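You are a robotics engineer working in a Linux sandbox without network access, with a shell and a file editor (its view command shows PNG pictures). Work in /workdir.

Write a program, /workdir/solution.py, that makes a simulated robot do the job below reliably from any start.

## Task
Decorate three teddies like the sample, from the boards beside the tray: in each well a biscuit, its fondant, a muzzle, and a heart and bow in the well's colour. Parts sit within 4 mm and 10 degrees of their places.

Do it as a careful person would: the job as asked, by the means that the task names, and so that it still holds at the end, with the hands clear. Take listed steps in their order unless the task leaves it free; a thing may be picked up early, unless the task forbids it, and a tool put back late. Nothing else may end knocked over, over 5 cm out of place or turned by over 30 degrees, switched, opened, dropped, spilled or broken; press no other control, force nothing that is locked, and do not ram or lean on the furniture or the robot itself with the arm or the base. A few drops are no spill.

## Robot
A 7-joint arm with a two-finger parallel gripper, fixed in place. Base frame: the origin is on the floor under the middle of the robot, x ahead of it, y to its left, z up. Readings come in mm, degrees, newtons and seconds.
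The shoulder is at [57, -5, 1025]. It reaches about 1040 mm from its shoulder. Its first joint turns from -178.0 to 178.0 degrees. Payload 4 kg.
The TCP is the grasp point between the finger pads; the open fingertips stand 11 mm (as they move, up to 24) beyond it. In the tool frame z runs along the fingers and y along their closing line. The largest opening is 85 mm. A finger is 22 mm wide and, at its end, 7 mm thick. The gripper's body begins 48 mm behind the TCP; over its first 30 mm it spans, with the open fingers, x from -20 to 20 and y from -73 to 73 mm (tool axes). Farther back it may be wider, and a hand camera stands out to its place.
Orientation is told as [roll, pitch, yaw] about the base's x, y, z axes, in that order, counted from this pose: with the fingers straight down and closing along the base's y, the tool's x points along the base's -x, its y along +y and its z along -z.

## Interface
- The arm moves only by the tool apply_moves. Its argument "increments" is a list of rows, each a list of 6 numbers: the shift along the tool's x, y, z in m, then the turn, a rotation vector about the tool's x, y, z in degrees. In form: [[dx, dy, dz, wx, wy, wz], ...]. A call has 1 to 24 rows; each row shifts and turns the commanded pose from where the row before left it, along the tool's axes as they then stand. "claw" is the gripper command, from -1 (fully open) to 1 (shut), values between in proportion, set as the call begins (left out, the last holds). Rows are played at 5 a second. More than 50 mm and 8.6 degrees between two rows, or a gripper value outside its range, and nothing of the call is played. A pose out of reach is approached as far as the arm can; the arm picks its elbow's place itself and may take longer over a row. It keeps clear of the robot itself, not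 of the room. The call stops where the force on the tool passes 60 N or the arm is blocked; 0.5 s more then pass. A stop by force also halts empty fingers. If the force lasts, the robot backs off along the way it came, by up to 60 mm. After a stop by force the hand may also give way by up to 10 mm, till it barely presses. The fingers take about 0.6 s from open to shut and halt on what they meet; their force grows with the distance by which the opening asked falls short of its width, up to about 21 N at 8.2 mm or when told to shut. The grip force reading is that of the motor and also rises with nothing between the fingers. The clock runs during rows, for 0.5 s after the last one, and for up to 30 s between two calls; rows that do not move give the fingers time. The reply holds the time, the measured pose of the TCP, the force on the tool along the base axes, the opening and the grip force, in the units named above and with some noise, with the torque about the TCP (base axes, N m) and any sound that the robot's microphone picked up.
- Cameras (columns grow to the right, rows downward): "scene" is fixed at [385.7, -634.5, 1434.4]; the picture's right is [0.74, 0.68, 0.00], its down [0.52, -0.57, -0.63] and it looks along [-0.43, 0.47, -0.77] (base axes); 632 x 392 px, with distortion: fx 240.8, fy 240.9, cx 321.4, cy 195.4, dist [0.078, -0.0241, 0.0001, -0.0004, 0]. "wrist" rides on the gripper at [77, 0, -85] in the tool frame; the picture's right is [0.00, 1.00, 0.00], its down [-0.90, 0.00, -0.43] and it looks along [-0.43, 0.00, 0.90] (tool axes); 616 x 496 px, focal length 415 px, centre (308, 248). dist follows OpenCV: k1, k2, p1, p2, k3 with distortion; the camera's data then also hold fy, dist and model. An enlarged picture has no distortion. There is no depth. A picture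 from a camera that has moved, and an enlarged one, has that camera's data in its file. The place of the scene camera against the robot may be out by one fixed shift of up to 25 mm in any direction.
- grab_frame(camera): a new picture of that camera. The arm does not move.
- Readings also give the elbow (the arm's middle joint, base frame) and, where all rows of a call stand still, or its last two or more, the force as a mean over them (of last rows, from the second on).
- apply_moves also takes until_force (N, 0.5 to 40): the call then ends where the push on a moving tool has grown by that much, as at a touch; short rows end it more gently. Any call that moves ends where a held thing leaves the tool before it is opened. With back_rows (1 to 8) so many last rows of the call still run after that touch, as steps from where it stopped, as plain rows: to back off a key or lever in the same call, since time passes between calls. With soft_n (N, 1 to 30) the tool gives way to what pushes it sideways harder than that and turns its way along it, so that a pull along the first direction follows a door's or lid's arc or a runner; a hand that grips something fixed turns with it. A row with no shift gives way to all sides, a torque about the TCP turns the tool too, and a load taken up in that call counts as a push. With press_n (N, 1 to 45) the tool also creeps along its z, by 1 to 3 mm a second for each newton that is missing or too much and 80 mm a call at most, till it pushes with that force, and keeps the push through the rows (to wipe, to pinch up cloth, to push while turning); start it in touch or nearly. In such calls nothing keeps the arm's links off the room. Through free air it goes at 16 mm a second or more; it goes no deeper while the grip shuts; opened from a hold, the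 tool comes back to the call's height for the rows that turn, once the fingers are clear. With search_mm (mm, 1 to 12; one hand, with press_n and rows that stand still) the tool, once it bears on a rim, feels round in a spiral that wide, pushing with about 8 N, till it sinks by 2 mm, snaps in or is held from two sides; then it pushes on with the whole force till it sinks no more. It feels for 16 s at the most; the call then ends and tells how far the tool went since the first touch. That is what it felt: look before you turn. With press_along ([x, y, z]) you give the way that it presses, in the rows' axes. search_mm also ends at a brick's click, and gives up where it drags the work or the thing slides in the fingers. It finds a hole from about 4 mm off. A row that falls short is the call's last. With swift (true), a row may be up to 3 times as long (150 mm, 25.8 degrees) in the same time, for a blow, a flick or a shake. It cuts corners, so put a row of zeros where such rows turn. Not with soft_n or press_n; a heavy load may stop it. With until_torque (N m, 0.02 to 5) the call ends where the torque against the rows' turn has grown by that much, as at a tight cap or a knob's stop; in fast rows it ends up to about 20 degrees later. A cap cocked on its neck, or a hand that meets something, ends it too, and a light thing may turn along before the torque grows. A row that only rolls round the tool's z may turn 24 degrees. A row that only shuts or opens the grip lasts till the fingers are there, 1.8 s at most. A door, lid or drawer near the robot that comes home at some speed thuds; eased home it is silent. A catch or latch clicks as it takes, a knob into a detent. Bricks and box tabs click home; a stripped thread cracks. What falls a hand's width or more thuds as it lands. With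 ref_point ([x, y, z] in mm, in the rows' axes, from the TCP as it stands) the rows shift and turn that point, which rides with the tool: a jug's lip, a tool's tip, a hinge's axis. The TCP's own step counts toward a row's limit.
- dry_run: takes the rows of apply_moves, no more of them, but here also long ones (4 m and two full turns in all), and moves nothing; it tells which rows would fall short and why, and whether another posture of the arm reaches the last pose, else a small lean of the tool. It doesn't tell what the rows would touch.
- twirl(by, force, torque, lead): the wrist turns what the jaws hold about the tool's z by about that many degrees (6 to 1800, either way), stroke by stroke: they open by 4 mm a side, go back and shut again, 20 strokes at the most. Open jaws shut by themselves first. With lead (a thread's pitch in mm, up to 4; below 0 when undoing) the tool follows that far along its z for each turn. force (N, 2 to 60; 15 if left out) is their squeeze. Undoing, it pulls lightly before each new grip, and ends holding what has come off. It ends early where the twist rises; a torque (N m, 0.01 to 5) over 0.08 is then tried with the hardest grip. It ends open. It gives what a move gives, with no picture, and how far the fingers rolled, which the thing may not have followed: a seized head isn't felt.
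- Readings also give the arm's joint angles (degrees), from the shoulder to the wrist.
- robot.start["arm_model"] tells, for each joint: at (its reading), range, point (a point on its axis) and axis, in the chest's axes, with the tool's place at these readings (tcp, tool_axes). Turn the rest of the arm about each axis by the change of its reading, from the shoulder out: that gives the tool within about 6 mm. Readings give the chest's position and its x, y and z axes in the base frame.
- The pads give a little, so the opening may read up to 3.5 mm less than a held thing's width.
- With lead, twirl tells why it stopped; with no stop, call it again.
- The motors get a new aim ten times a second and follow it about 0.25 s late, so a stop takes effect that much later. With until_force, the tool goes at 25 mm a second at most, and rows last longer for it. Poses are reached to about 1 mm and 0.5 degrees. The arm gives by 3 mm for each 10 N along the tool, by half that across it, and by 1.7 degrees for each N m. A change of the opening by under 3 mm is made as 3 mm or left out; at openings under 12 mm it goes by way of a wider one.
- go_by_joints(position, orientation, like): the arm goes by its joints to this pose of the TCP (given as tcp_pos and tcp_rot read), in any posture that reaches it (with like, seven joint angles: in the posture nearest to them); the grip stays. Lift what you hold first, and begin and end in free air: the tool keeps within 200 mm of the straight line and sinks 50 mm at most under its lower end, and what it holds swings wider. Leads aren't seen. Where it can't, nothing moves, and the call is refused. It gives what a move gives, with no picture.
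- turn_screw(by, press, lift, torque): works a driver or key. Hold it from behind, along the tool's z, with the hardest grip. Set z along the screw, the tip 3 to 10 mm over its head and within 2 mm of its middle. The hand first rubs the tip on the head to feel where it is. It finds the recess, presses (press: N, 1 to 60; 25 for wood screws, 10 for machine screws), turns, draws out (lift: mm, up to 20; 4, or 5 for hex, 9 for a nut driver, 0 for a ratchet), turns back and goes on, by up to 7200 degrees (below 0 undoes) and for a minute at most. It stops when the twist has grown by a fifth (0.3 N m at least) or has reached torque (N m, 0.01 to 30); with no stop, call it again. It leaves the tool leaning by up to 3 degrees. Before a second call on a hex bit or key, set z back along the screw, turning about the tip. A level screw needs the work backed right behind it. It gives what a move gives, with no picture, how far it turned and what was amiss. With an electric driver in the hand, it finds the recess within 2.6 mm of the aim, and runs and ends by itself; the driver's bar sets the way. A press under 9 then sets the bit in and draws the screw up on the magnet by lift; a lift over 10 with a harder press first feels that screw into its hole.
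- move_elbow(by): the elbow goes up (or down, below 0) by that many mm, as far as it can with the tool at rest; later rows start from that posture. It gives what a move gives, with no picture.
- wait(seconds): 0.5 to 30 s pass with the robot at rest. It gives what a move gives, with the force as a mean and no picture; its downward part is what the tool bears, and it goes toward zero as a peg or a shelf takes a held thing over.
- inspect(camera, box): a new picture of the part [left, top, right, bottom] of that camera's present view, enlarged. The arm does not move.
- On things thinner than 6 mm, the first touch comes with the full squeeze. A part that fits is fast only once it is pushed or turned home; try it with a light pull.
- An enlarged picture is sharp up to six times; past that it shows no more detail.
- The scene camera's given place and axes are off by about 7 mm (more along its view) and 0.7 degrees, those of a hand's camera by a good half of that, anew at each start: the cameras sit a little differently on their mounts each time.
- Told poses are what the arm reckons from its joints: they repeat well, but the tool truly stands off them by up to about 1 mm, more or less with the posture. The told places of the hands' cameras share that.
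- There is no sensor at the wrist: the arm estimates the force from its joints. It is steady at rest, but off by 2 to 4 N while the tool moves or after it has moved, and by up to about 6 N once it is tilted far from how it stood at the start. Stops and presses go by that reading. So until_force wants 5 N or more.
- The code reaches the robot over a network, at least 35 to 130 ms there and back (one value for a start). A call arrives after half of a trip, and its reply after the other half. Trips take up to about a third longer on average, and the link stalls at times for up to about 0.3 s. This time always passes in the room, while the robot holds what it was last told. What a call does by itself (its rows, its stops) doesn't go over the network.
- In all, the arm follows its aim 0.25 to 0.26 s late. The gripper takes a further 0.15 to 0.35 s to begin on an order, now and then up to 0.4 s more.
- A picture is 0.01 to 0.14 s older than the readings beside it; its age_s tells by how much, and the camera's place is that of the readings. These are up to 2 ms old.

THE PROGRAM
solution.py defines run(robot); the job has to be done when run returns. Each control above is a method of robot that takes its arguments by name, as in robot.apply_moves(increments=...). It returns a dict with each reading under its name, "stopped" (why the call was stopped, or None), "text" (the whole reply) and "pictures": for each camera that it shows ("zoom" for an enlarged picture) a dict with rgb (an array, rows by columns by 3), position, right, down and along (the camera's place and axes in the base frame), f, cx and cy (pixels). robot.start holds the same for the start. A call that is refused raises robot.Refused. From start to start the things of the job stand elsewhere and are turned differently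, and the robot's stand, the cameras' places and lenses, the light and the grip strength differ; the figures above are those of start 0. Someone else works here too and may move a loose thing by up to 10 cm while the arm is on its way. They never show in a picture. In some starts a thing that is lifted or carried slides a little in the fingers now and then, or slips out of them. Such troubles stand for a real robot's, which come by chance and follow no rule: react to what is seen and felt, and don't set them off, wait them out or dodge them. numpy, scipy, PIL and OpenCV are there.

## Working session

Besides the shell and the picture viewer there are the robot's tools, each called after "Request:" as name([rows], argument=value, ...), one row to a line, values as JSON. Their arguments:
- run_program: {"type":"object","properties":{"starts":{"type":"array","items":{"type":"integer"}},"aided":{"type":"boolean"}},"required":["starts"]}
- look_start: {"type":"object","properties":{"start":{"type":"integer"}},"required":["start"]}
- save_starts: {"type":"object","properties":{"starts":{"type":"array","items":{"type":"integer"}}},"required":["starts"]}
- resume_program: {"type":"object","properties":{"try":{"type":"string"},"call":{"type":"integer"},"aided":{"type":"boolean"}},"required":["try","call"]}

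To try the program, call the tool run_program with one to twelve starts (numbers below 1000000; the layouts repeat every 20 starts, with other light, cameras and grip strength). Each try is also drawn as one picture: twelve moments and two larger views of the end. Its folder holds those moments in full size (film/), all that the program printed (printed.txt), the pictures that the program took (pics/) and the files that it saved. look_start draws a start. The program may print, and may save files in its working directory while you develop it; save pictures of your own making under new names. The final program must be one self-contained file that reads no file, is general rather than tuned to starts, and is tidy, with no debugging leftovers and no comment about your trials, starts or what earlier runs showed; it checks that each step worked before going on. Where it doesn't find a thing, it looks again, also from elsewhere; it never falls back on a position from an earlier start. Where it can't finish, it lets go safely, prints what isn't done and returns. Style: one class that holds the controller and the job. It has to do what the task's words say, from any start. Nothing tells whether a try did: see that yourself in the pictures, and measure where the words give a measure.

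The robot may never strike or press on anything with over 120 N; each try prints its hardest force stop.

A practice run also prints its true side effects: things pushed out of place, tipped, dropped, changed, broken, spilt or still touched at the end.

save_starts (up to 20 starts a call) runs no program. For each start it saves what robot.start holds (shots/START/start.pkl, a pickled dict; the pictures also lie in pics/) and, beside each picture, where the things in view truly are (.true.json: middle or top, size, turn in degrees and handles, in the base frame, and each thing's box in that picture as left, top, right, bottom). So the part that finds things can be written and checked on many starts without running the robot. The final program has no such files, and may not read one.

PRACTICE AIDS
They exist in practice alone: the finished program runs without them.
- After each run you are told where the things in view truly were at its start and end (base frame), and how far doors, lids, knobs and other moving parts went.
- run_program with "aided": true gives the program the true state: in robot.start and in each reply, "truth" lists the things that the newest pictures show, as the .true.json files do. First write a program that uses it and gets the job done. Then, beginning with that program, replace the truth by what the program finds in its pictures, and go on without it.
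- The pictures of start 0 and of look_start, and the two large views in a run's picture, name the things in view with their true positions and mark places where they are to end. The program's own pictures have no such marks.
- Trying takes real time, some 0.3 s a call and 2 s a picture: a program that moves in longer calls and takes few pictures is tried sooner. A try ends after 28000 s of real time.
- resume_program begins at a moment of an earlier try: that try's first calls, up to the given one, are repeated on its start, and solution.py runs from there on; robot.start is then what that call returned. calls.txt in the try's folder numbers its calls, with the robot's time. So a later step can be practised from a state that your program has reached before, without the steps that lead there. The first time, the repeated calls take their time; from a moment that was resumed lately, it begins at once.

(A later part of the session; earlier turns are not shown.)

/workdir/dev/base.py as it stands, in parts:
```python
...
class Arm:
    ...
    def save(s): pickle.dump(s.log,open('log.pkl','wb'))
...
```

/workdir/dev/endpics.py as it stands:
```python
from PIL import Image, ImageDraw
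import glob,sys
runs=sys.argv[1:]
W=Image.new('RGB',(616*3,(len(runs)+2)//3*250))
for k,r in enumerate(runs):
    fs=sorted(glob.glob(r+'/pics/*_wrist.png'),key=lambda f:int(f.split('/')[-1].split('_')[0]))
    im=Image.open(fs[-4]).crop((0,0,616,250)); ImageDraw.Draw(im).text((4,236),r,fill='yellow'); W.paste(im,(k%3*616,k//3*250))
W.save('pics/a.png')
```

```bash
cd /workdir && cat solution.py | sed -n 900,1269p
```

```text
                return None
            pose = min(poses, key=partial(gap, guess))
            pose = turned_like(part, pose, yaw_of(self.tray))
            moved = gap(pose, guess) > 15 or abs(wrap(yaw_of(pose) - yaw_of(guess))) > 25
            guess = pose
            if moved:
                continue
            close_up = self._zoom(above, guess) if part.name in PATCHES else None
            views = [above, self._look(self._stands(part, guess)[1], opening)]
            seen = self._locate(views, part, colour, guess, 15)
            if seen is None:
                continue
            face_up = seen.dots >= len(part.dots)
            if not face_up and (part.large or seen.match < 0.85):
                return None
            pose = self._levelled(views, seen)
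            pose = turned_like(part, pose, self._heading(pose))
            if close_up and not self._is_on_peg(pose):
                face_up = self._shading(close_up, seen) > ROUNDED
            return altered(seen, pose=pose, face_up=face_up)
        return None

    def _heading(self, pose):
        """The way that a symmetrical part is taken to face: on a peg like the teddies of its
        board, elsewhere like the tray."""
        teddies = [peg.pose for peg in self.pegs if peg.part.large and self._is_on_peg(pose)]
        return yaw_of(min(teddies, key=partial(gap, pose), default=self.tray))

    def _standing(self, view, bar, colour, guess):
        """A decoration that stands on its edge near a guess, seen from above, or None."""
        ground = frame((*guess[:2, 3], self.tray[2, 3]))
        for pose in self._spot(view, bar, colour, ground, 20):
            rise = self._depths(self._relief(bar, pose), apply(pose, bar.points)[None]).min()
            seen = self._fit([view], bar, colour, raised(pose, rise), FLAT)
            if (seen.match > 0.75 and self._contrast(view, seen) > 0.06
                    and self._is_loose(view, bar, colour, pose)):
                return altered(seen, face_up=False)
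        return None

    def _contrast(self, view, seen):
        """How well a part stands out all round, which a piece of a strip or rim does not."""
        part = seen.part
        rings = part.points + np.multiply.outer((-1.2, 3), part.normals) + (0, 0, part.walls[1])
        (inside, around), _ = self._colours(view, apply(seen.pose, rings))
        steps = (around - np.median(inside, axis=0)) * (1, 1, 0.3)
        return np.percentile(np.linalg.norm(steps, axis=1), 5)

    def _shading(self, close_up, seen):
        """How unevenly the light falls on the patch where a part's top is rounded and its
        underside flat."""
        patch = PATCHES[seen.part.name] * np.linspace(0.7, 1, 4)[:, None, None]
        ticks = np.linspace(-1.5, 1.5, 11)
        return min(self._colours(close_up, apply(seen.pose, patch + (x, y, 4.7)))[0][..., 2].std()
                   for x, y in itertools.product(ticks, ticks))

    def _levelled(self, views, seen):
        """A sharper pose for a part that lies flat at the height of its peg or of its place."""
        part, pose = seen.part, seen.pose
        on_tray = self._is_on_tray(pose)
        level = self.tray[2, 3] + (part.level if on_tray else PEG_HEIGHT)
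        slack = 4.5 if on_tray and (pose[2, 3] < level or not part.large) else 2.2
        sag = np.sin(np.radians(tilt_of(pose))) * part.radius
        if abs(pose[2, 3] - level) + sag > slack or (sag > 1 and self._is_astray(part, pose)):
            return pose
        flat = frame((*pose[:2, 3], level), yaw_of(pose))
        return self._fit(views, part, seen.colour, flat, FLAT, (2, 1.5)).pose

    def _stands(self, part, pose):
        """Two viewpoints for a part: from straight above, and from just over its grip."""
        turn = np.clip(wrap(yaw_of(pose) - yaw_of(self.tray)), -45, 45)
        height = max(pose[2, 3] + 30, self.tray[2, 3] + 30)
        over = frame((*pose[:2, 3], height), yaw_of(self.tray) + turn)
        tool = min((grip_pose(over, part.grips[0], -90, lean)
                    for lean in sorted(range(-30, 31, 3), key=abs)), key=self._overreach)
        return tool @ frame((-55, 0, -35)), tool

    def _locate(self, views, part, colour, guess, radius):
        """The full pose of the part that two views show near a guess, or None."""
        rays = []
        for view in views:
            poses = self._spot_near(view, part, colour, guess, radius)
            if not poses:
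                return None
            pose = min(poses, key=lambda other: gap(other, guess))
            origin = (view.mount @ self.eye)[:3, 3]
            rays.append((origin, apply(pose, (0, 0, part.walls[1])) - origin))
        (first, out), (second, back) = rays
        runs = np.linalg.lstsq(np.c_[out, -back], second - first, rcond=None)[0]
        top = (first + runs[0] * out + second + runs[1] * back) / 2
        pose = frame(top - (0, 0, part.walls[1]), yaw_of(pose))
        level = self._fit(views, part, colour, pose, FLAT + (2,))
        leaning = self._fit(views, part, colour, level.pose, range(6))
        sag = np.sin(np.radians(tilt_of(leaning.pose))) * part.radius
        least_sag = 1.1 if self._is_astray(part, pose) else 1.8 if part.large else 3
        best = leaning if sag > least_sag else level
        height = best.pose[2, 3] - self.tray[2, 3]
        mere_print = height < -1 and not part.large and self._is_on_tray(best.pose)
        return best if best.match > 0.65 and -15 < height < 25 and not mere_print else None

    def _spot_near(self, view, part, colour, guess, radius):
        """Spots a part at the height of a guess, or else lower or higher."""
        for rise in (0, -6, 6, -12):
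            if poses := self._spot(view, part, colour, raised(guess, rise), radius):
                break
        return poses

    def _spot(self, view, part, colour, around, radius):
        """Rough poses of the things in a view that have the part's outline and colour."""
        step, turn = (1.0, 6) if part.large else (0.6, 10)
        plane = frame(around[:3, 3] + (0, 0, part.walls[1]))
        points, colours, clear = self._top_view(view, plane, radius + part.radius + 3, step)
        alike = (clear * likeness(colours, colour)).astype(np.float32)
        half = int(part.radius / step) + 2
        rows, columns = np.nonzero(cv2.blur(alike, (half, half))[half:-half, half:-half] > 0.4)
        if not len(rows):
            return []
        crop = tuple(slice(cells.min(), cells.max() + 2 * half + 1) for cells in (rows, columns))
        points, alike = points[crop], alike[crop]
        grain = edge_field(colours[crop], clear[crop], step)
        yaws = np.arange(0, part.period or 1, turn)
        scores = [cv2.matchTemplate(alike, body, cv2.TM_CCORR)
                  * cv2.matchTemplate(grain, rim, cv2.TM_CCORR)
                  for body, rim in (stencils(part, yaw, step, half) for yaw in yaws)]
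        best, which = np.max(scores, axis=0), np.argmax(scores, axis=0)
        poses = []
        while best.max() > 0.5 and len(poses) < 8:
            row, column = np.unravel_index(best.argmax(), best.shape)
            x, y, _ = points[row + half, column + half]
            poses.append(frame((x, y, around[2, 3]), yaws[which[row, column]]))
            cv2.circle(best, (int(column), int(row)), int(part.radius / step), 0, -1)
        return poses

    def _fit(self, views, part, colour, pose, free, reaches=(3, 2, 1.5)):
        """Fits a part's silhouette and dark dots in the views, changing only the free axes.
        The edges' bias and how much a grip has narrowed the part are found along with them."""
        free = [axis for axis in free if axis != 5 or part.period] + [6, 7]
        change = np.zeros(8)
        shape = part

        def narrowed(points):
            return np.reshape(points, (-1, 3)) * (1 - change[7] / part.radius, 1, 1)

        def misses(values):
            change[free] = values
            moved = pose @ nudge(change[:6])
            terms = [self._misses(view, apply(moved, narrowed(rim) + change[6] * part.normals),
                                  part.normals @ moved[:3, :3].T, pixels)[clear & sharp]
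                     for view, rim, pixels, clear, sharp in edges]
            for view, dot, pixel in dots:
                point = apply(moved, narrowed(dot)[0])
                pixel_size = np.linalg.norm(point - view.mount[:3, 3]) / view.focal
                terms += [(self._project(view, point) - pixel) * pixel_size] * 12
            return np.concatenate(terms + [0.02 * values, values[-2:]])

        for reach in reaches:
            edges = [(view, *self._part_edges(view, shape, colour, pose, reach)) for view in views]
            dots = [(view, dot, self._dot(view, pose @ frame(dot), reach))
                    for view in views for dot in shape.dots]
            dots = [dot for dot in dots if dot[2] is not None]
            fit = least_squares(misses, np.zeros(len(free)), loss='cauchy', f_scale=reach / 4)
            change[free] = fit.x
            pose = pose @ nudge(change[:6])
            shape = altered(part, points=narrowed(shape.points), dots=narrowed(shape.dots))
        visible = sum(clear.sum() for *_, clear, _ in edges)
        used = sum((clear & sharp).sum() for *_, clear, sharp in edges)
        agree = (abs(fit.fun[:used]) < 0.8).sum()
        match = agree / max(visible, 0.4 * len(views) * len(part.points))
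        scale = np.ptp(shape.points[:, 0]) / np.ptp(part.points[:, 0])
        return SimpleNamespace(part=part, colour=colour, pose=pose, face_up=True, dots=len(dots),
                               match=match if 0.8 < scale < 1.1 else 0)

    def _part_edges(self, view, part, colour, pose, reach):
        """The outline as the camera sees it past the part's walls, and the edges found near it."""
        camera = apply(np.linalg.inv(pose), (view.mount @ self.eye)[:3, 3])
        facing = ((camera - part.points) * part.normals).sum(1) > 0
        rim = part.points + np.where(facing, *part.walls)[:, None] * (0, 0, 1)
        face = apply(pose, part.points - 2 * part.normals + (0, 0, part.height))
        colours, clear = self._colours(view, face[None])
        inside = colours[clear & (likeness(colours, colour) > 0.3)]
        own = np.median(inside, axis=0) if len(inside) else np.r_[COLOURS[colour], -0.5]

        def closeness(samples):
            return -np.minimum(np.linalg.norm((samples - own) * (1, 1, 0.08), axis=-1), 0.4)

        normals = part.normals @ pose[:3, :3].T
        return (rim, *self._edges(view, apply(pose, rim), normals, reach, closeness))

    def _dot(self, view, place, reach):
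        """The pixel of a small dark dot (an eye or a nose) near a place, or None."""
        points, colours, clear = self._top_view(view, place, reach + 4, 0.25)
        light = np.ascontiguousarray(colours[..., 2])
        disc = cv2.getStructuringElement(cv2.MORPH_ELLIPSE, (23, 23))
        dark = cv2.morphologyEx(light, cv2.MORPH_BLACKHAT, disc) * clear
        dark = cv2.GaussianBlur(dark, (0, 0), 2.5)
        near = np.linalg.norm(points - place[:3, 3], axis=-1) < reach
        peak = np.unravel_index((dark * near).argmax(), dark.shape)
        if dark[peak] < 0.25:
            return None
        close = np.linalg.norm(points - points[peak], axis=-1) < 2.5
        weight = np.maximum(dark - 0.5 * dark[peak], 0) * close
        return self._project(view, np.tensordot(weight, points, 2) / weight.sum())

    # ------------------------------------------------------------------ the hand camera

    def _look_down(self, point, opening=None):
        """A view from high above a point.  Up there the elbow is set upright again."""
        camera = frame((point[0], point[1], self.tray[2, 3] + SCAN_HEIGHT),
                       yaw_of(self.tray) - 90, CAMERA_LEAN)
        stand = camera @ DOWN @ frame(np.negative(CAMERA))
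        self._move(stand, opening=opening)
        if abs(self.reading['joint angles'][2]) > 40:
            self._swing(stand)
        return self._look()

    def _look(self, stand=None, opening=None):
        if stand is not None:
            self._move(stand, opening=opening)
        return self._view(self.robot.grab_frame(camera='wrist')['pictures']['wrist'])

    def _zoom(self, view, pose):
        """An enlarged view of what lies at a pose in the present view."""
        size = np.array(view.clear.shape[::-1])
        middle = np.clip(self._project(view, pose[:3, 3]), size / 10, size - size / 10)
        box = np.r_[middle - size / 10, middle + size / 10].astype(int).tolist()
        return self._view(self.robot.inspect(camera='wrist', box=box)['pictures']['zoom'])

    def _view(self, picture):
        """A picture as log colours, with its camera and a mask of what the fingers leave clear."""
        mount = frame(picture['position'])
        axes = np.transpose([picture['right'], picture['down'], picture['along']])
        mount[:3, :3] = Rotation.from_matrix(axes).as_matrix()
        logs = np.log(cv2.GaussianBlur(picture['rgb'].astype(np.float32), (0, 0), 0.8) + 4)
        red, green, blue = np.moveaxis(logs, -1, 0)
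        view = SimpleNamespace(mount=mount, tool=tool_pose(self.reading), focal=picture['f'],
                               centre=(picture['cx'], picture['cy']), clear=np.zeros_like(red),
                               colour=np.dstack([red - green, blue - green, logs.mean(-1)]))
        view.clear[2:-2, 2:-2] = 1
        tip = (0, self.reading['width'] / 2, tip_length(self.reading['width']))
        for side, corners in itertools.product((-1, 1), (FINGER, LINKAGE)):
            view = self._masked(view, apply(view.tool, np.add(corners, tip) * (1, side, 1)))
        return view

    def _masked(self, view, corners):
        """The view without what a thing with these corners hides."""
        hull = cv2.convexHull(self._project(view, corners).astype(np.int32))
        return altered(view, clear=cv2.fillConvexPoly(view.clear.copy(), hull, 0))

    def _project(self, view, points, eye=None):
        camera = view.mount @ (self.eye if eye is None else eye)
        local = (points - camera[:3, 3]) @ camera[:3, :3]
        return local[..., :2] / np.maximum(local[..., 2:], 1) * view.focal + view.centre

    def _colours(self, view, points):
        """The colours at a grid of points, without the warm tint of shade, and where they show."""
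        pixels = self._project(view, points)
        colours = sample(view.colour, pixels) - self.white
        shade = np.clip(-0.5 - colours[..., 2:], 0, 1.2)
        return colours - shade * SHADE_TINT, sample(view.clear, pixels) > 0.99

    def _top_view(self, view, plane, radius, step):
        ticks = np.arange(-radius, radius + step / 2, step)
        points = apply(plane, np.dstack([*np.meshgrid(ticks, ticks), np.zeros((len(ticks),) * 2)]))
        return (points, *self._colours(view, points))

    def _edges(self, view, points, normals, reach, measure):
        """Along each normal, the pixel where a measure of the colour falls most steeply."""
        steps = np.linspace(-reach, reach, 41)
        colours, clear = self._colours(view, points[:, None] + steps[:, None] * normals[:, None])
        fall = -np.gradient(measure(colours), steps, axis=1)
        best = (fall * (1 - 0.4 * (steps / reach) ** 2)).argmax(1)
        peak = fall[np.arange(len(best)), best]
        weight = np.maximum(fall - 0.5 * peak[:, None], 0) * (abs(steps - steps[best, None]) < 1.2)
        offset = weight @ steps / (weight.sum(1) + 1e-9)
        return self._project(view, points + offset[:, None] * normals), clear.all(1), peak > 0.022

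    def _misses(self, view, points, normals, pixels, eye=None):
        """How far the found edge pixels lie across the outline, in mm."""
        here = self._project(view, points, eye)
        along = self._project(view, points + np.cross((0, 0, 1), normals), eye) - here
        miss = pixels - here
        return (miss[:, 0] * along[:, 1] - miss[:, 1] * along[:, 0]) / (along ** 2).sum(1)

    # ------------------------------------------------------------------ the arm

    def _overreach(self, tool):
        wrist = apply(tool, (0, 0, -self.hand_length))
        return max(0.0, np.linalg.norm(wrist - self.shoulder) - self.arm_length + 18)

    def _twist(self, tool):
        """About the angle that the last joint takes at a pose."""
        x, y, _ = tool[:3, 3] - self.shoulder
        return wrap(180 + yaw_of(tool @ DOWN) - np.degrees(np.arctan2(y, x)))

    def _rows(self, goal, step, ease):
        """Rows along a straight line, turning the way round that the last joint allows."""
        start, end = (Rotation.from_matrix((tool @ DOWN)[:3, :3]).as_euler('ZYX', degrees=True)
                      for tool in (self.aim, goal))
        joint = self.reading['joint angles'][-1]
        turn = self._twist(goal) - joint - wrap(self._twist(self.aim) - joint)
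        end[0] = start[0] + turn + wrap(end[0] - start[0] - turn)
        shift = goal[:3, 3] - self.aim[:3, 3]
        size = max(np.linalg.norm(shift) / step, np.linalg.norm(end - start) / 7.5)
        shares = np.linspace(0, 1, int(size * (1.6 if ease else 1)) + 2)
        if ease:
            shares = (1 - np.cos(np.pi * shares)) / 2
        poses = [frame(self.aim[:3, 3] + share * shift, *(start + share * (end - start)))
                 @ DOWN for share in shares]
        return [change_between(*pair) for pair in itertools.pairwise(poses)]

    def _play(self, rows, opening=None, **options):
        """Plays rows and keeps track of the commanded pose.  Tells whether all of them ran."""
        if opening is not None:
            self.opening = float(np.clip(opening, 0, FULL_OPEN))
            options['claw'] = 1 - 2 * self.opening / FULL_OPEN
        for first in range(0, len(rows), 24):
            batch = rows[first:first + 24]
            increments = np.divide(batch, (1000, 1000, 1000, 1, 1, 1)).tolist()
            self.reading = self.robot.apply_moves(increments=increments, **options)
            measured = tool_pose(self.reading)
            if self.reading['stopped'] or 'out of reach' in self.reading['text']:
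                self.slipped |= 'left the tool' in (self.reading['stopped'] or '')
                self.aim = measured
                return False
            for row in batch:
                self.aim = self.aim @ nudge(row)
            self.aim = measured @ nudge(np.clip(change_between(measured, self.aim), -SLACK, SLACK))
        return True

    def _move(self, goal, opening=None, step=45.0, careful=False):
        """Goes to a pose and tells whether the hand got there.  A careful move starts and ends
        softly and is given up after a slip."""
        for _ in range(2):
            ran = self._play(self._rows(goal, step, careful) + STILL * 2, opening)
            if ran or (careful and self.slipped):
                break
        return abs(change_between(self.aim, goal)).max() < 3

    def _swing(self, goal):
        """Goes between two poses high over the table by the joints, ending with the elbow up."""
        x, y, _ = goal[:3, 3] - self.shoulder
        posture = [np.degrees(np.arctan2(y, x)), 30, 0, 90, 0, 45, self._twist(goal)]
        angles = Rotation.from_matrix((goal @ DOWN)[:3, :3]).as_euler('xyz', degrees=True)
        try:
            self.reading = self.robot.go_by_joints(
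                position=goal[:3, 3].tolist(), orientation=angles.tolist(), like=posture)
            self.aim = tool_pose(self.reading)
        except self.robot.Refused:
            self._move(goal)

    def _settle(self, goal):
        """Works off the last fraction of a millimetre."""
        for _ in range(3):
            error = goal[:3, 3] - self.reading['tcp_pos']
            if abs(error[2]) < 0.35 and abs(error).max() < 0.7:
                return
            self._play([change_between(self.aim, frame(0.8 * error) @ self.aim)])

    def _lower(self, goal, step=2.0):
        """Goes down slowly to a pose.  Tells whether the hand met something on the way."""
        if self._play(self._rows(goal, step, False), until_force=6):
            self._settle(goal)
            return False
        return True

    def _grip(self, opening):
        self._play(STILL * 4, opening)


def run(robot):
    TeddyDecorator(robot).run()
```

```bash
cd /workdir && cat > /tmp/e46.txt <<'EOF'
310 446 383 -43 386 445 -44 386 445 -44 390 450 -44 375 434 -46 401 461 -43 449 386 -43 449 386 -43 452 390 -43 438 374 -46 464 402 -43 511 327 -43 511 327 -43 516 331 -44 500 314 -46 527 343 -43
311 394 309 -43 333 371 -43 332 371 -43 336 375 -43 322 359 -43 348 387 -42 396 313 -43 396 313 -43 400 317 -43 386 301 -44 411 330 -42 459 255 -43 460 254 -42 464 257 -43 449 242 -44 476 271 -41
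312 447 411 -44 388 473 -44 387 475 -45 392 479 -44 376 462 -45 404 489 -44 450 414 -44 448 415 -46 453 418 -45 437 404 -46 467 429 -45 511 354 -44 512 354 -44 516 359 -44 500 342 -45 527 370 -44
313 479 391 -39 415 448 -39 415 448 -39 418 453 -39 405 437 -41 429 465 -39 482 394 -38 482 394 -39 486 399 -38 473 383 -41 496 411 -38 549 340 -39 549 340 -39 553 345 -39 538 328 -41 563 358 -38
314 469 395 -62 432 472 -61 431 472 -62 437 475 -62 417 465 -63 451 483 -61 472 398 -62 472 397 -62 477 401 -62 459 389 -64 492 408 -61 513 322 -62 513 322 -62 519 324 -62 499 313 -64 532 332 -62
315 430 360 -45 372 424 -45 371 424 -45 376 428 -46 360 413 -46 387 440 -45 433 363 -45 432 364 -45 437 368 -46 422 352 -47 448 379 -45 493 302 -46 492 302 -46 497 306 -46 481 290 -45 509 316 -46
316 459 406 -49 405 474 -49 405 475 -49 411 478 -49 393 464 -50 423 489 -49 462 409 -50 462 410 -50 467 412 -49 450 399 -52 479 424 -49 519 345 -50 518 345 -49 523 349 -49 506 334 -51 536 358 -49
317 480 474 -48 426 542 -48 427 541 -48 431 545 -48 414 531 -50 443 556 -49 484 478 -48 485 477 -49 488 482 -48 472 467 -50 501 492 -49 540 413 -49 541 414 -48 546 418 -35 528 403 -50 558 429 -48
318 497 394 -48 442 462 -48 443 462 -48 447 466 -48 431 451 -50 460 476 -48 501 397 -49 500 397 -49 506 401 -48 488 386 -51 518 412 -49 558 332 -49 557 333 -49 562 337 -48 545 322 -52 575 348 -48
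319 473 365 -41 411 426 -42 412 426 -42 416 430 -42 401 413 -45 427 442 -41 476 368 -42 477 368 -42 480 373 -42 466 357 -45 491 384 -41 539 312 -42 540 312 -42 544 317 -42 529 299 -45 555 328 -41
EOF
python dev/ends.py /tmp/e46.txt; cat dev/ends.py; python dev/endpics.py runs/046_start31*; for r in runs/046_start31*; do echo $r $(ls $r/pics | grep -c 'wrist.png') $(ls $r/pics | grep -c 'zoom.png') $(grep -ci 'left the tool' $r/calls.txt); done; head -5 runs/046_start317/calls.txt
```

```text
310 places 15 worst 2.2 mm (hea) 3 deg (hea)
311 places 15 worst 2.7 mm (muz) 2 deg (bow)
312 places 15 worst 2.4 mm (hea) 2 deg (fon)
313 places 15 worst 1.6 mm (hea) 2 deg (hea)
314 places 15 worst 1.9 mm (muz) 2 deg (hea)
315 places 15 worst 2.0 mm (bow) 2 deg (hea)
316 places 15 worst 1.6 mm (fon) 3 deg (hea)
317 places 15 worst 2.1 mm (fon) 2 deg (hea)
318 places 15 worst 1.5 mm (fon) 4 deg (hea)
319 places 15 worst 2.0 mm (fon) 4 deg (hea)
import numpy as np,sys
# each line: start, tray x y yaw, then for three wells biscuit, fondant, muzzle, heart, bow as x y yaw
Y=[0,0,7,-15.5,22.5]; P=[360,360,0,360,180]; N=['bis','fon','muz','hea','bow']
for l in open(sys.argv[1]):
    if not l.strip(): continue
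    v=np.array(l.replace(',',' ').split(),float); s=int(v[0]); t=v[1:4]; q=v[4:].reshape(15,3)
    a=np.radians(t[2]); R=np.array([[np.cos(a),np.sin(a)],[-np.sin(a),np.cos(a)]]); D=[];A=[];used=set()
    for i,p in enumerate(q):
        k=i%5; x,y=R@(p[:2]-t[:2]); w=int(round(x/86)); used.add((k,w))
        D.append(np.hypot(x-86*w,y-4-Y[k])); A.append(abs((p[2]-t[2]+P[k]/2)%P[k]-P[k]/2) if P[k] else 0)
    print(s,'places',len(used),'worst %.1f mm (%s) %d deg (%s)'%(max(D),N[np.argmax(D)%5],max(A),N[np.argmax(A)%5]))
runs/046_start310 96 12 0
runs/046_start311 102 12 0
runs/046_start312 96 12 0
runs/046_start313 96 12 0
runs/046_start314 99 12 0
runs/046_start315 108 13 0
runs/046_start316 96 12 0
runs/046_start317 101 12 0
runs/046_start318 96 12 0
runs/046_start319 96 12 0
1 8.4 s go_by_joints
2 8.5 s grab_frame
3 14.2 s apply_moves
4 14.3 s grab_frame
5 22.2 s apply_moves
```

View /workdir/pics/a.png

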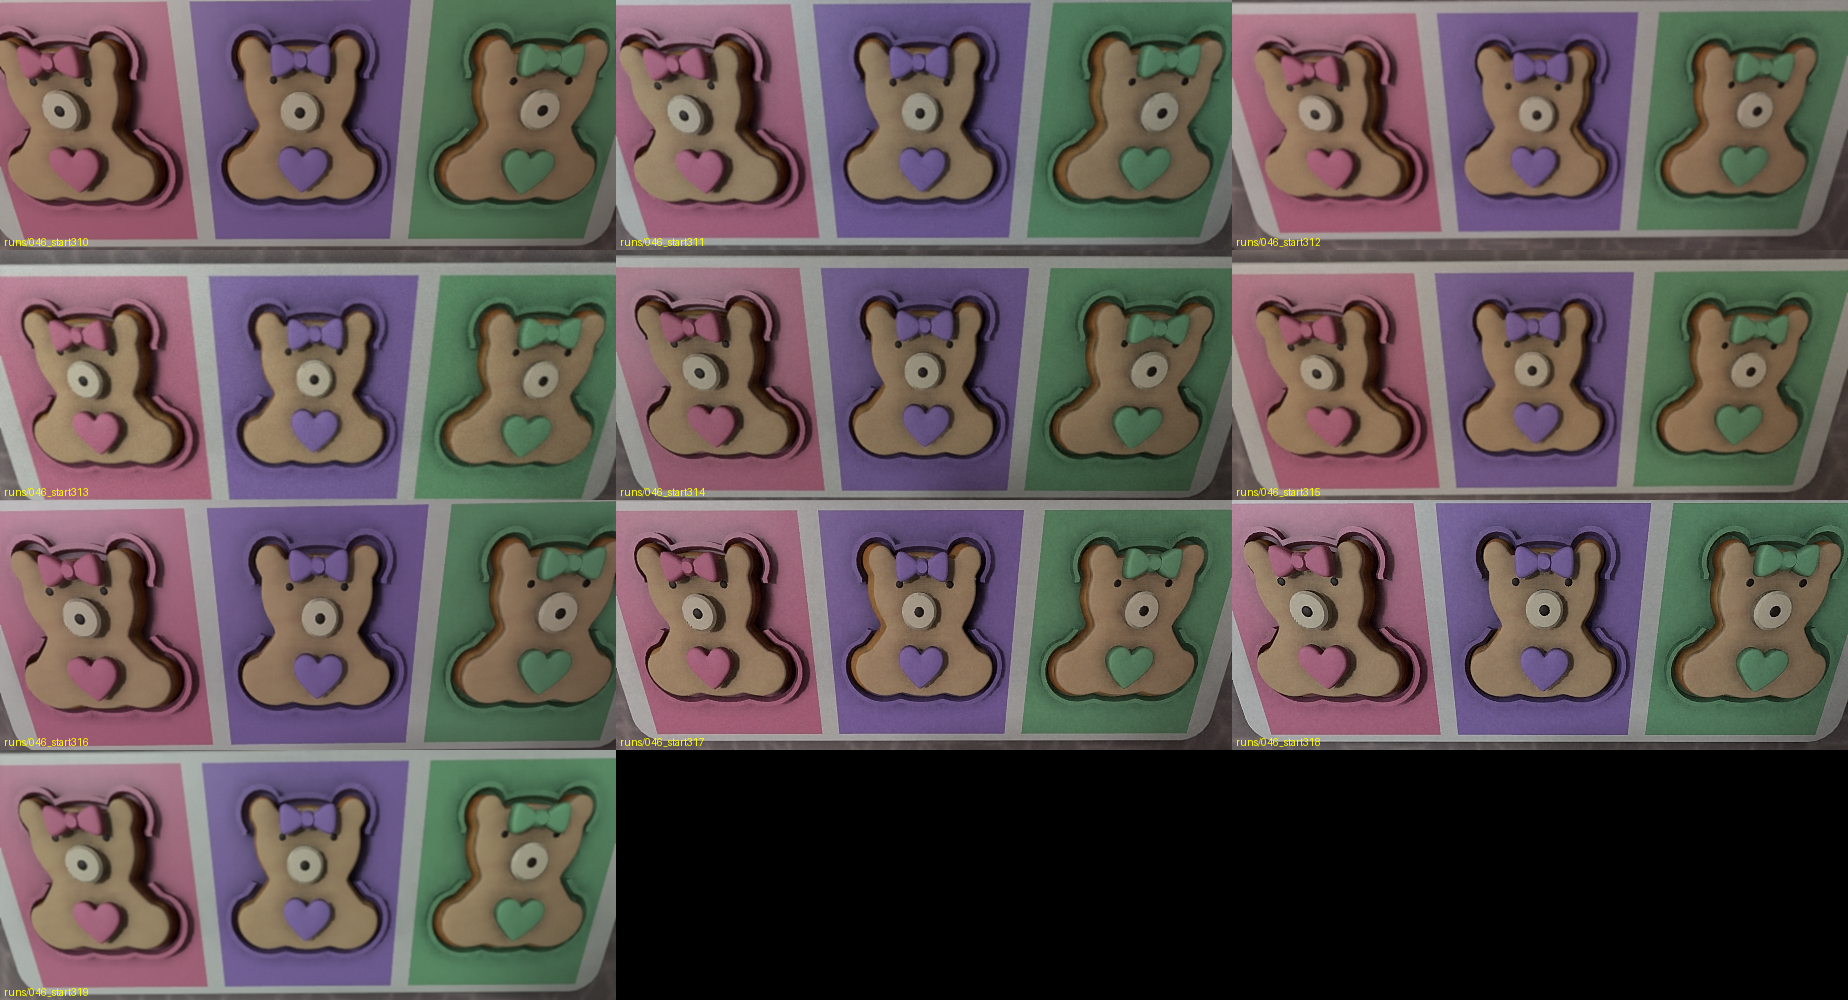

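```bash
cd /workdir && cat dev/sheet.py; python dev/sheet.py runs/046_start317 36 72; cp pics/b.png pics/b317.png; python dev/sheet.py runs/046_start315 0 60; cp pics/b.png pics/b315a.png; python dev/sheet.py runs/046_start315 60 108; cp pics/b.png pics/b315b.png
```

```text
from PIL import Image, ImageDraw
import glob,sys
r=sys.argv[1]; a,b=int(sys.argv[2]),int(sys.argv[3]); out=sys.argv[4] if len(sys.argv)>4 else 'pics/b.png'
num=lambda f:int(f.split('/')[-1].split('_')[0])
fs=[f for f in sorted(glob.glob(r+'/pics/*_wrist.png'),key=num) if a<=num(f)<=b]
n=8; w,h=230,185
W=Image.new('RGB',(n*w,(len(fs)+n-1)//n*h))
for k,f in enumerate(fs):
    im=Image.open(f).resize((w,h),Image.LANCZOS); ImageDraw.Draw(im).text((3,3),str(num(f)),fill='yellow'); W.paste(im,(k%n*w,k//n*h))
W.save(out)
```

View /workdir/pics/b317.png

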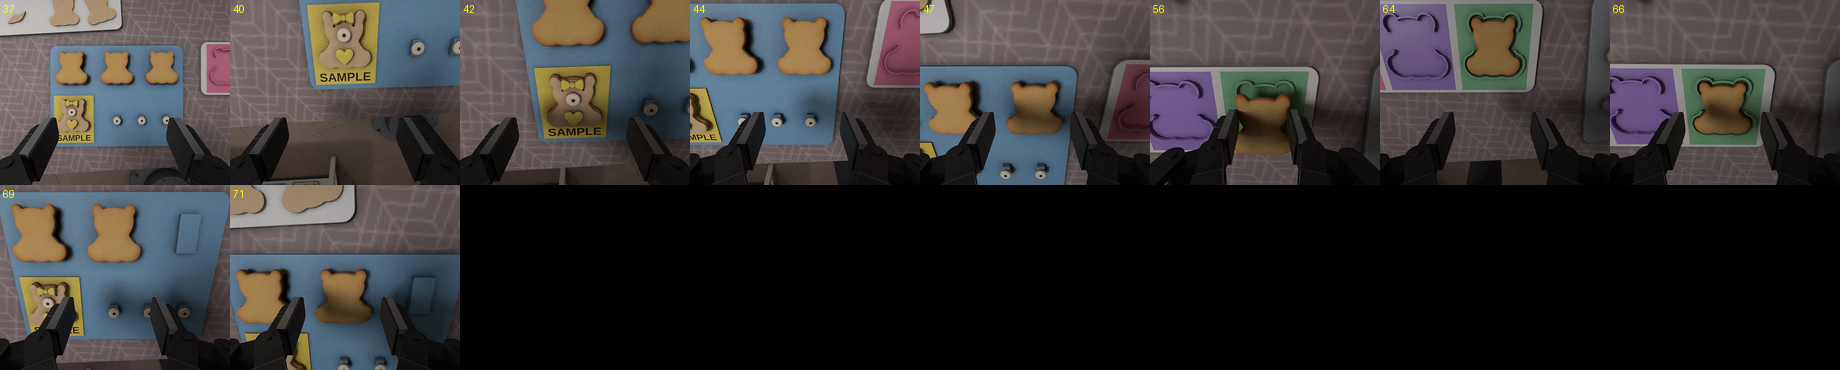

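```bash
cd /workdir && python dev/sheet.py runs/046_start317 170 275 pics/b317.png; python dev/sheet.py runs/046_start315 40 230 pics/b315a.png; python dev/sheet.py runs/046_start315 230 430 pics/b315b.png
```

```text
(no output)
```

View /workdir/pics/b317.png

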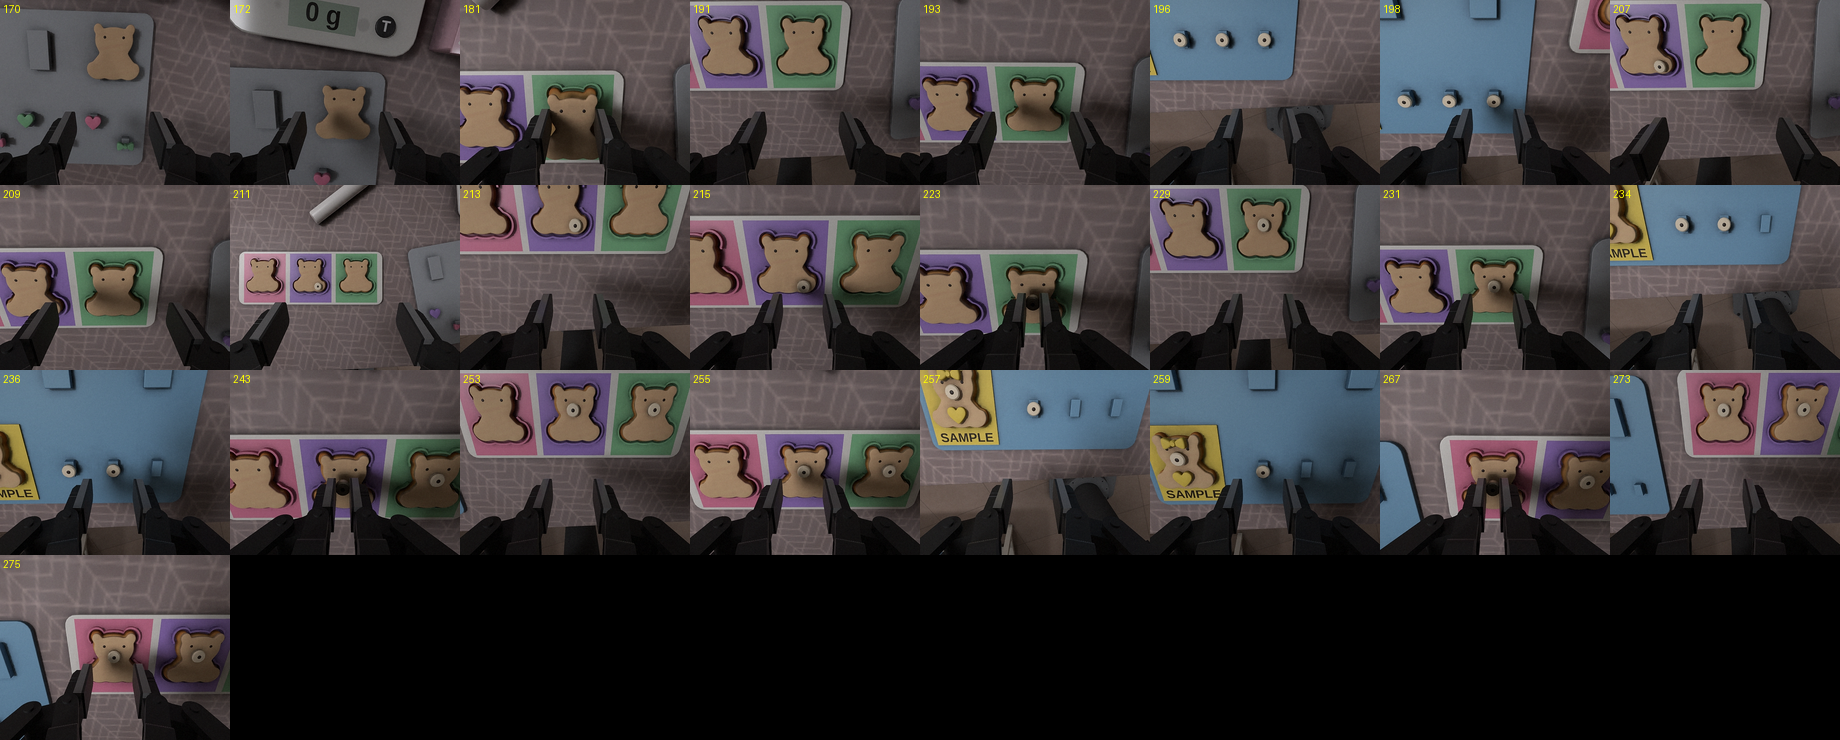

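```bash
cd /workdir && grep -h -A12 -m1 'sugar muzzle' $(ls shots/1/pics/*wrist.true.json shots/1/pics/*scene.true.json 2>/dev/null | head -2) | tr -d ' \n' | cut -c1-400; echo; python - <<'EOF'
from PIL import Image
import glob
r='runs/046_start317/pics/'
W=Image.new('RGB',(1800,600))
for k,(n,c) in enumerate(((229,(304,105)),(253,(302,105)),(273,(308,105)))):
    f=glob.glob(r+'*%d_wrist.png'%n)[0]
    im=Image.open(f).crop((c[0]-40,c[1]-40,c[0]+40,c[1]+40)).resize((600,600),Image.BICUBIC)
    W.paste(im,(k*600,0))
W.save('pics/a.png')
EOF
```

```text
{"time_s":0.0,"things":[{"name":"teddytray","centre":[463.0,442.0,754.0],"size":[270.0,100.0,9.0],"yaw":-53.0,"tilt":0,"foot_top_z":[750.0,759.0],"box":[163,166,228,190]},{"name":"bareteddybiscuit","centre":[180.0,729.0,765.0],"size":[60.0,60.0,6.0],"yaw":-49.0,"tilt":0,"foot_top_z":[762.0,768.0],"box":[103,161,122,170]},{"name":"fondantteddycover","centre":[613.0,293.0,764.0],"size":[58.0,58.0,4.
```

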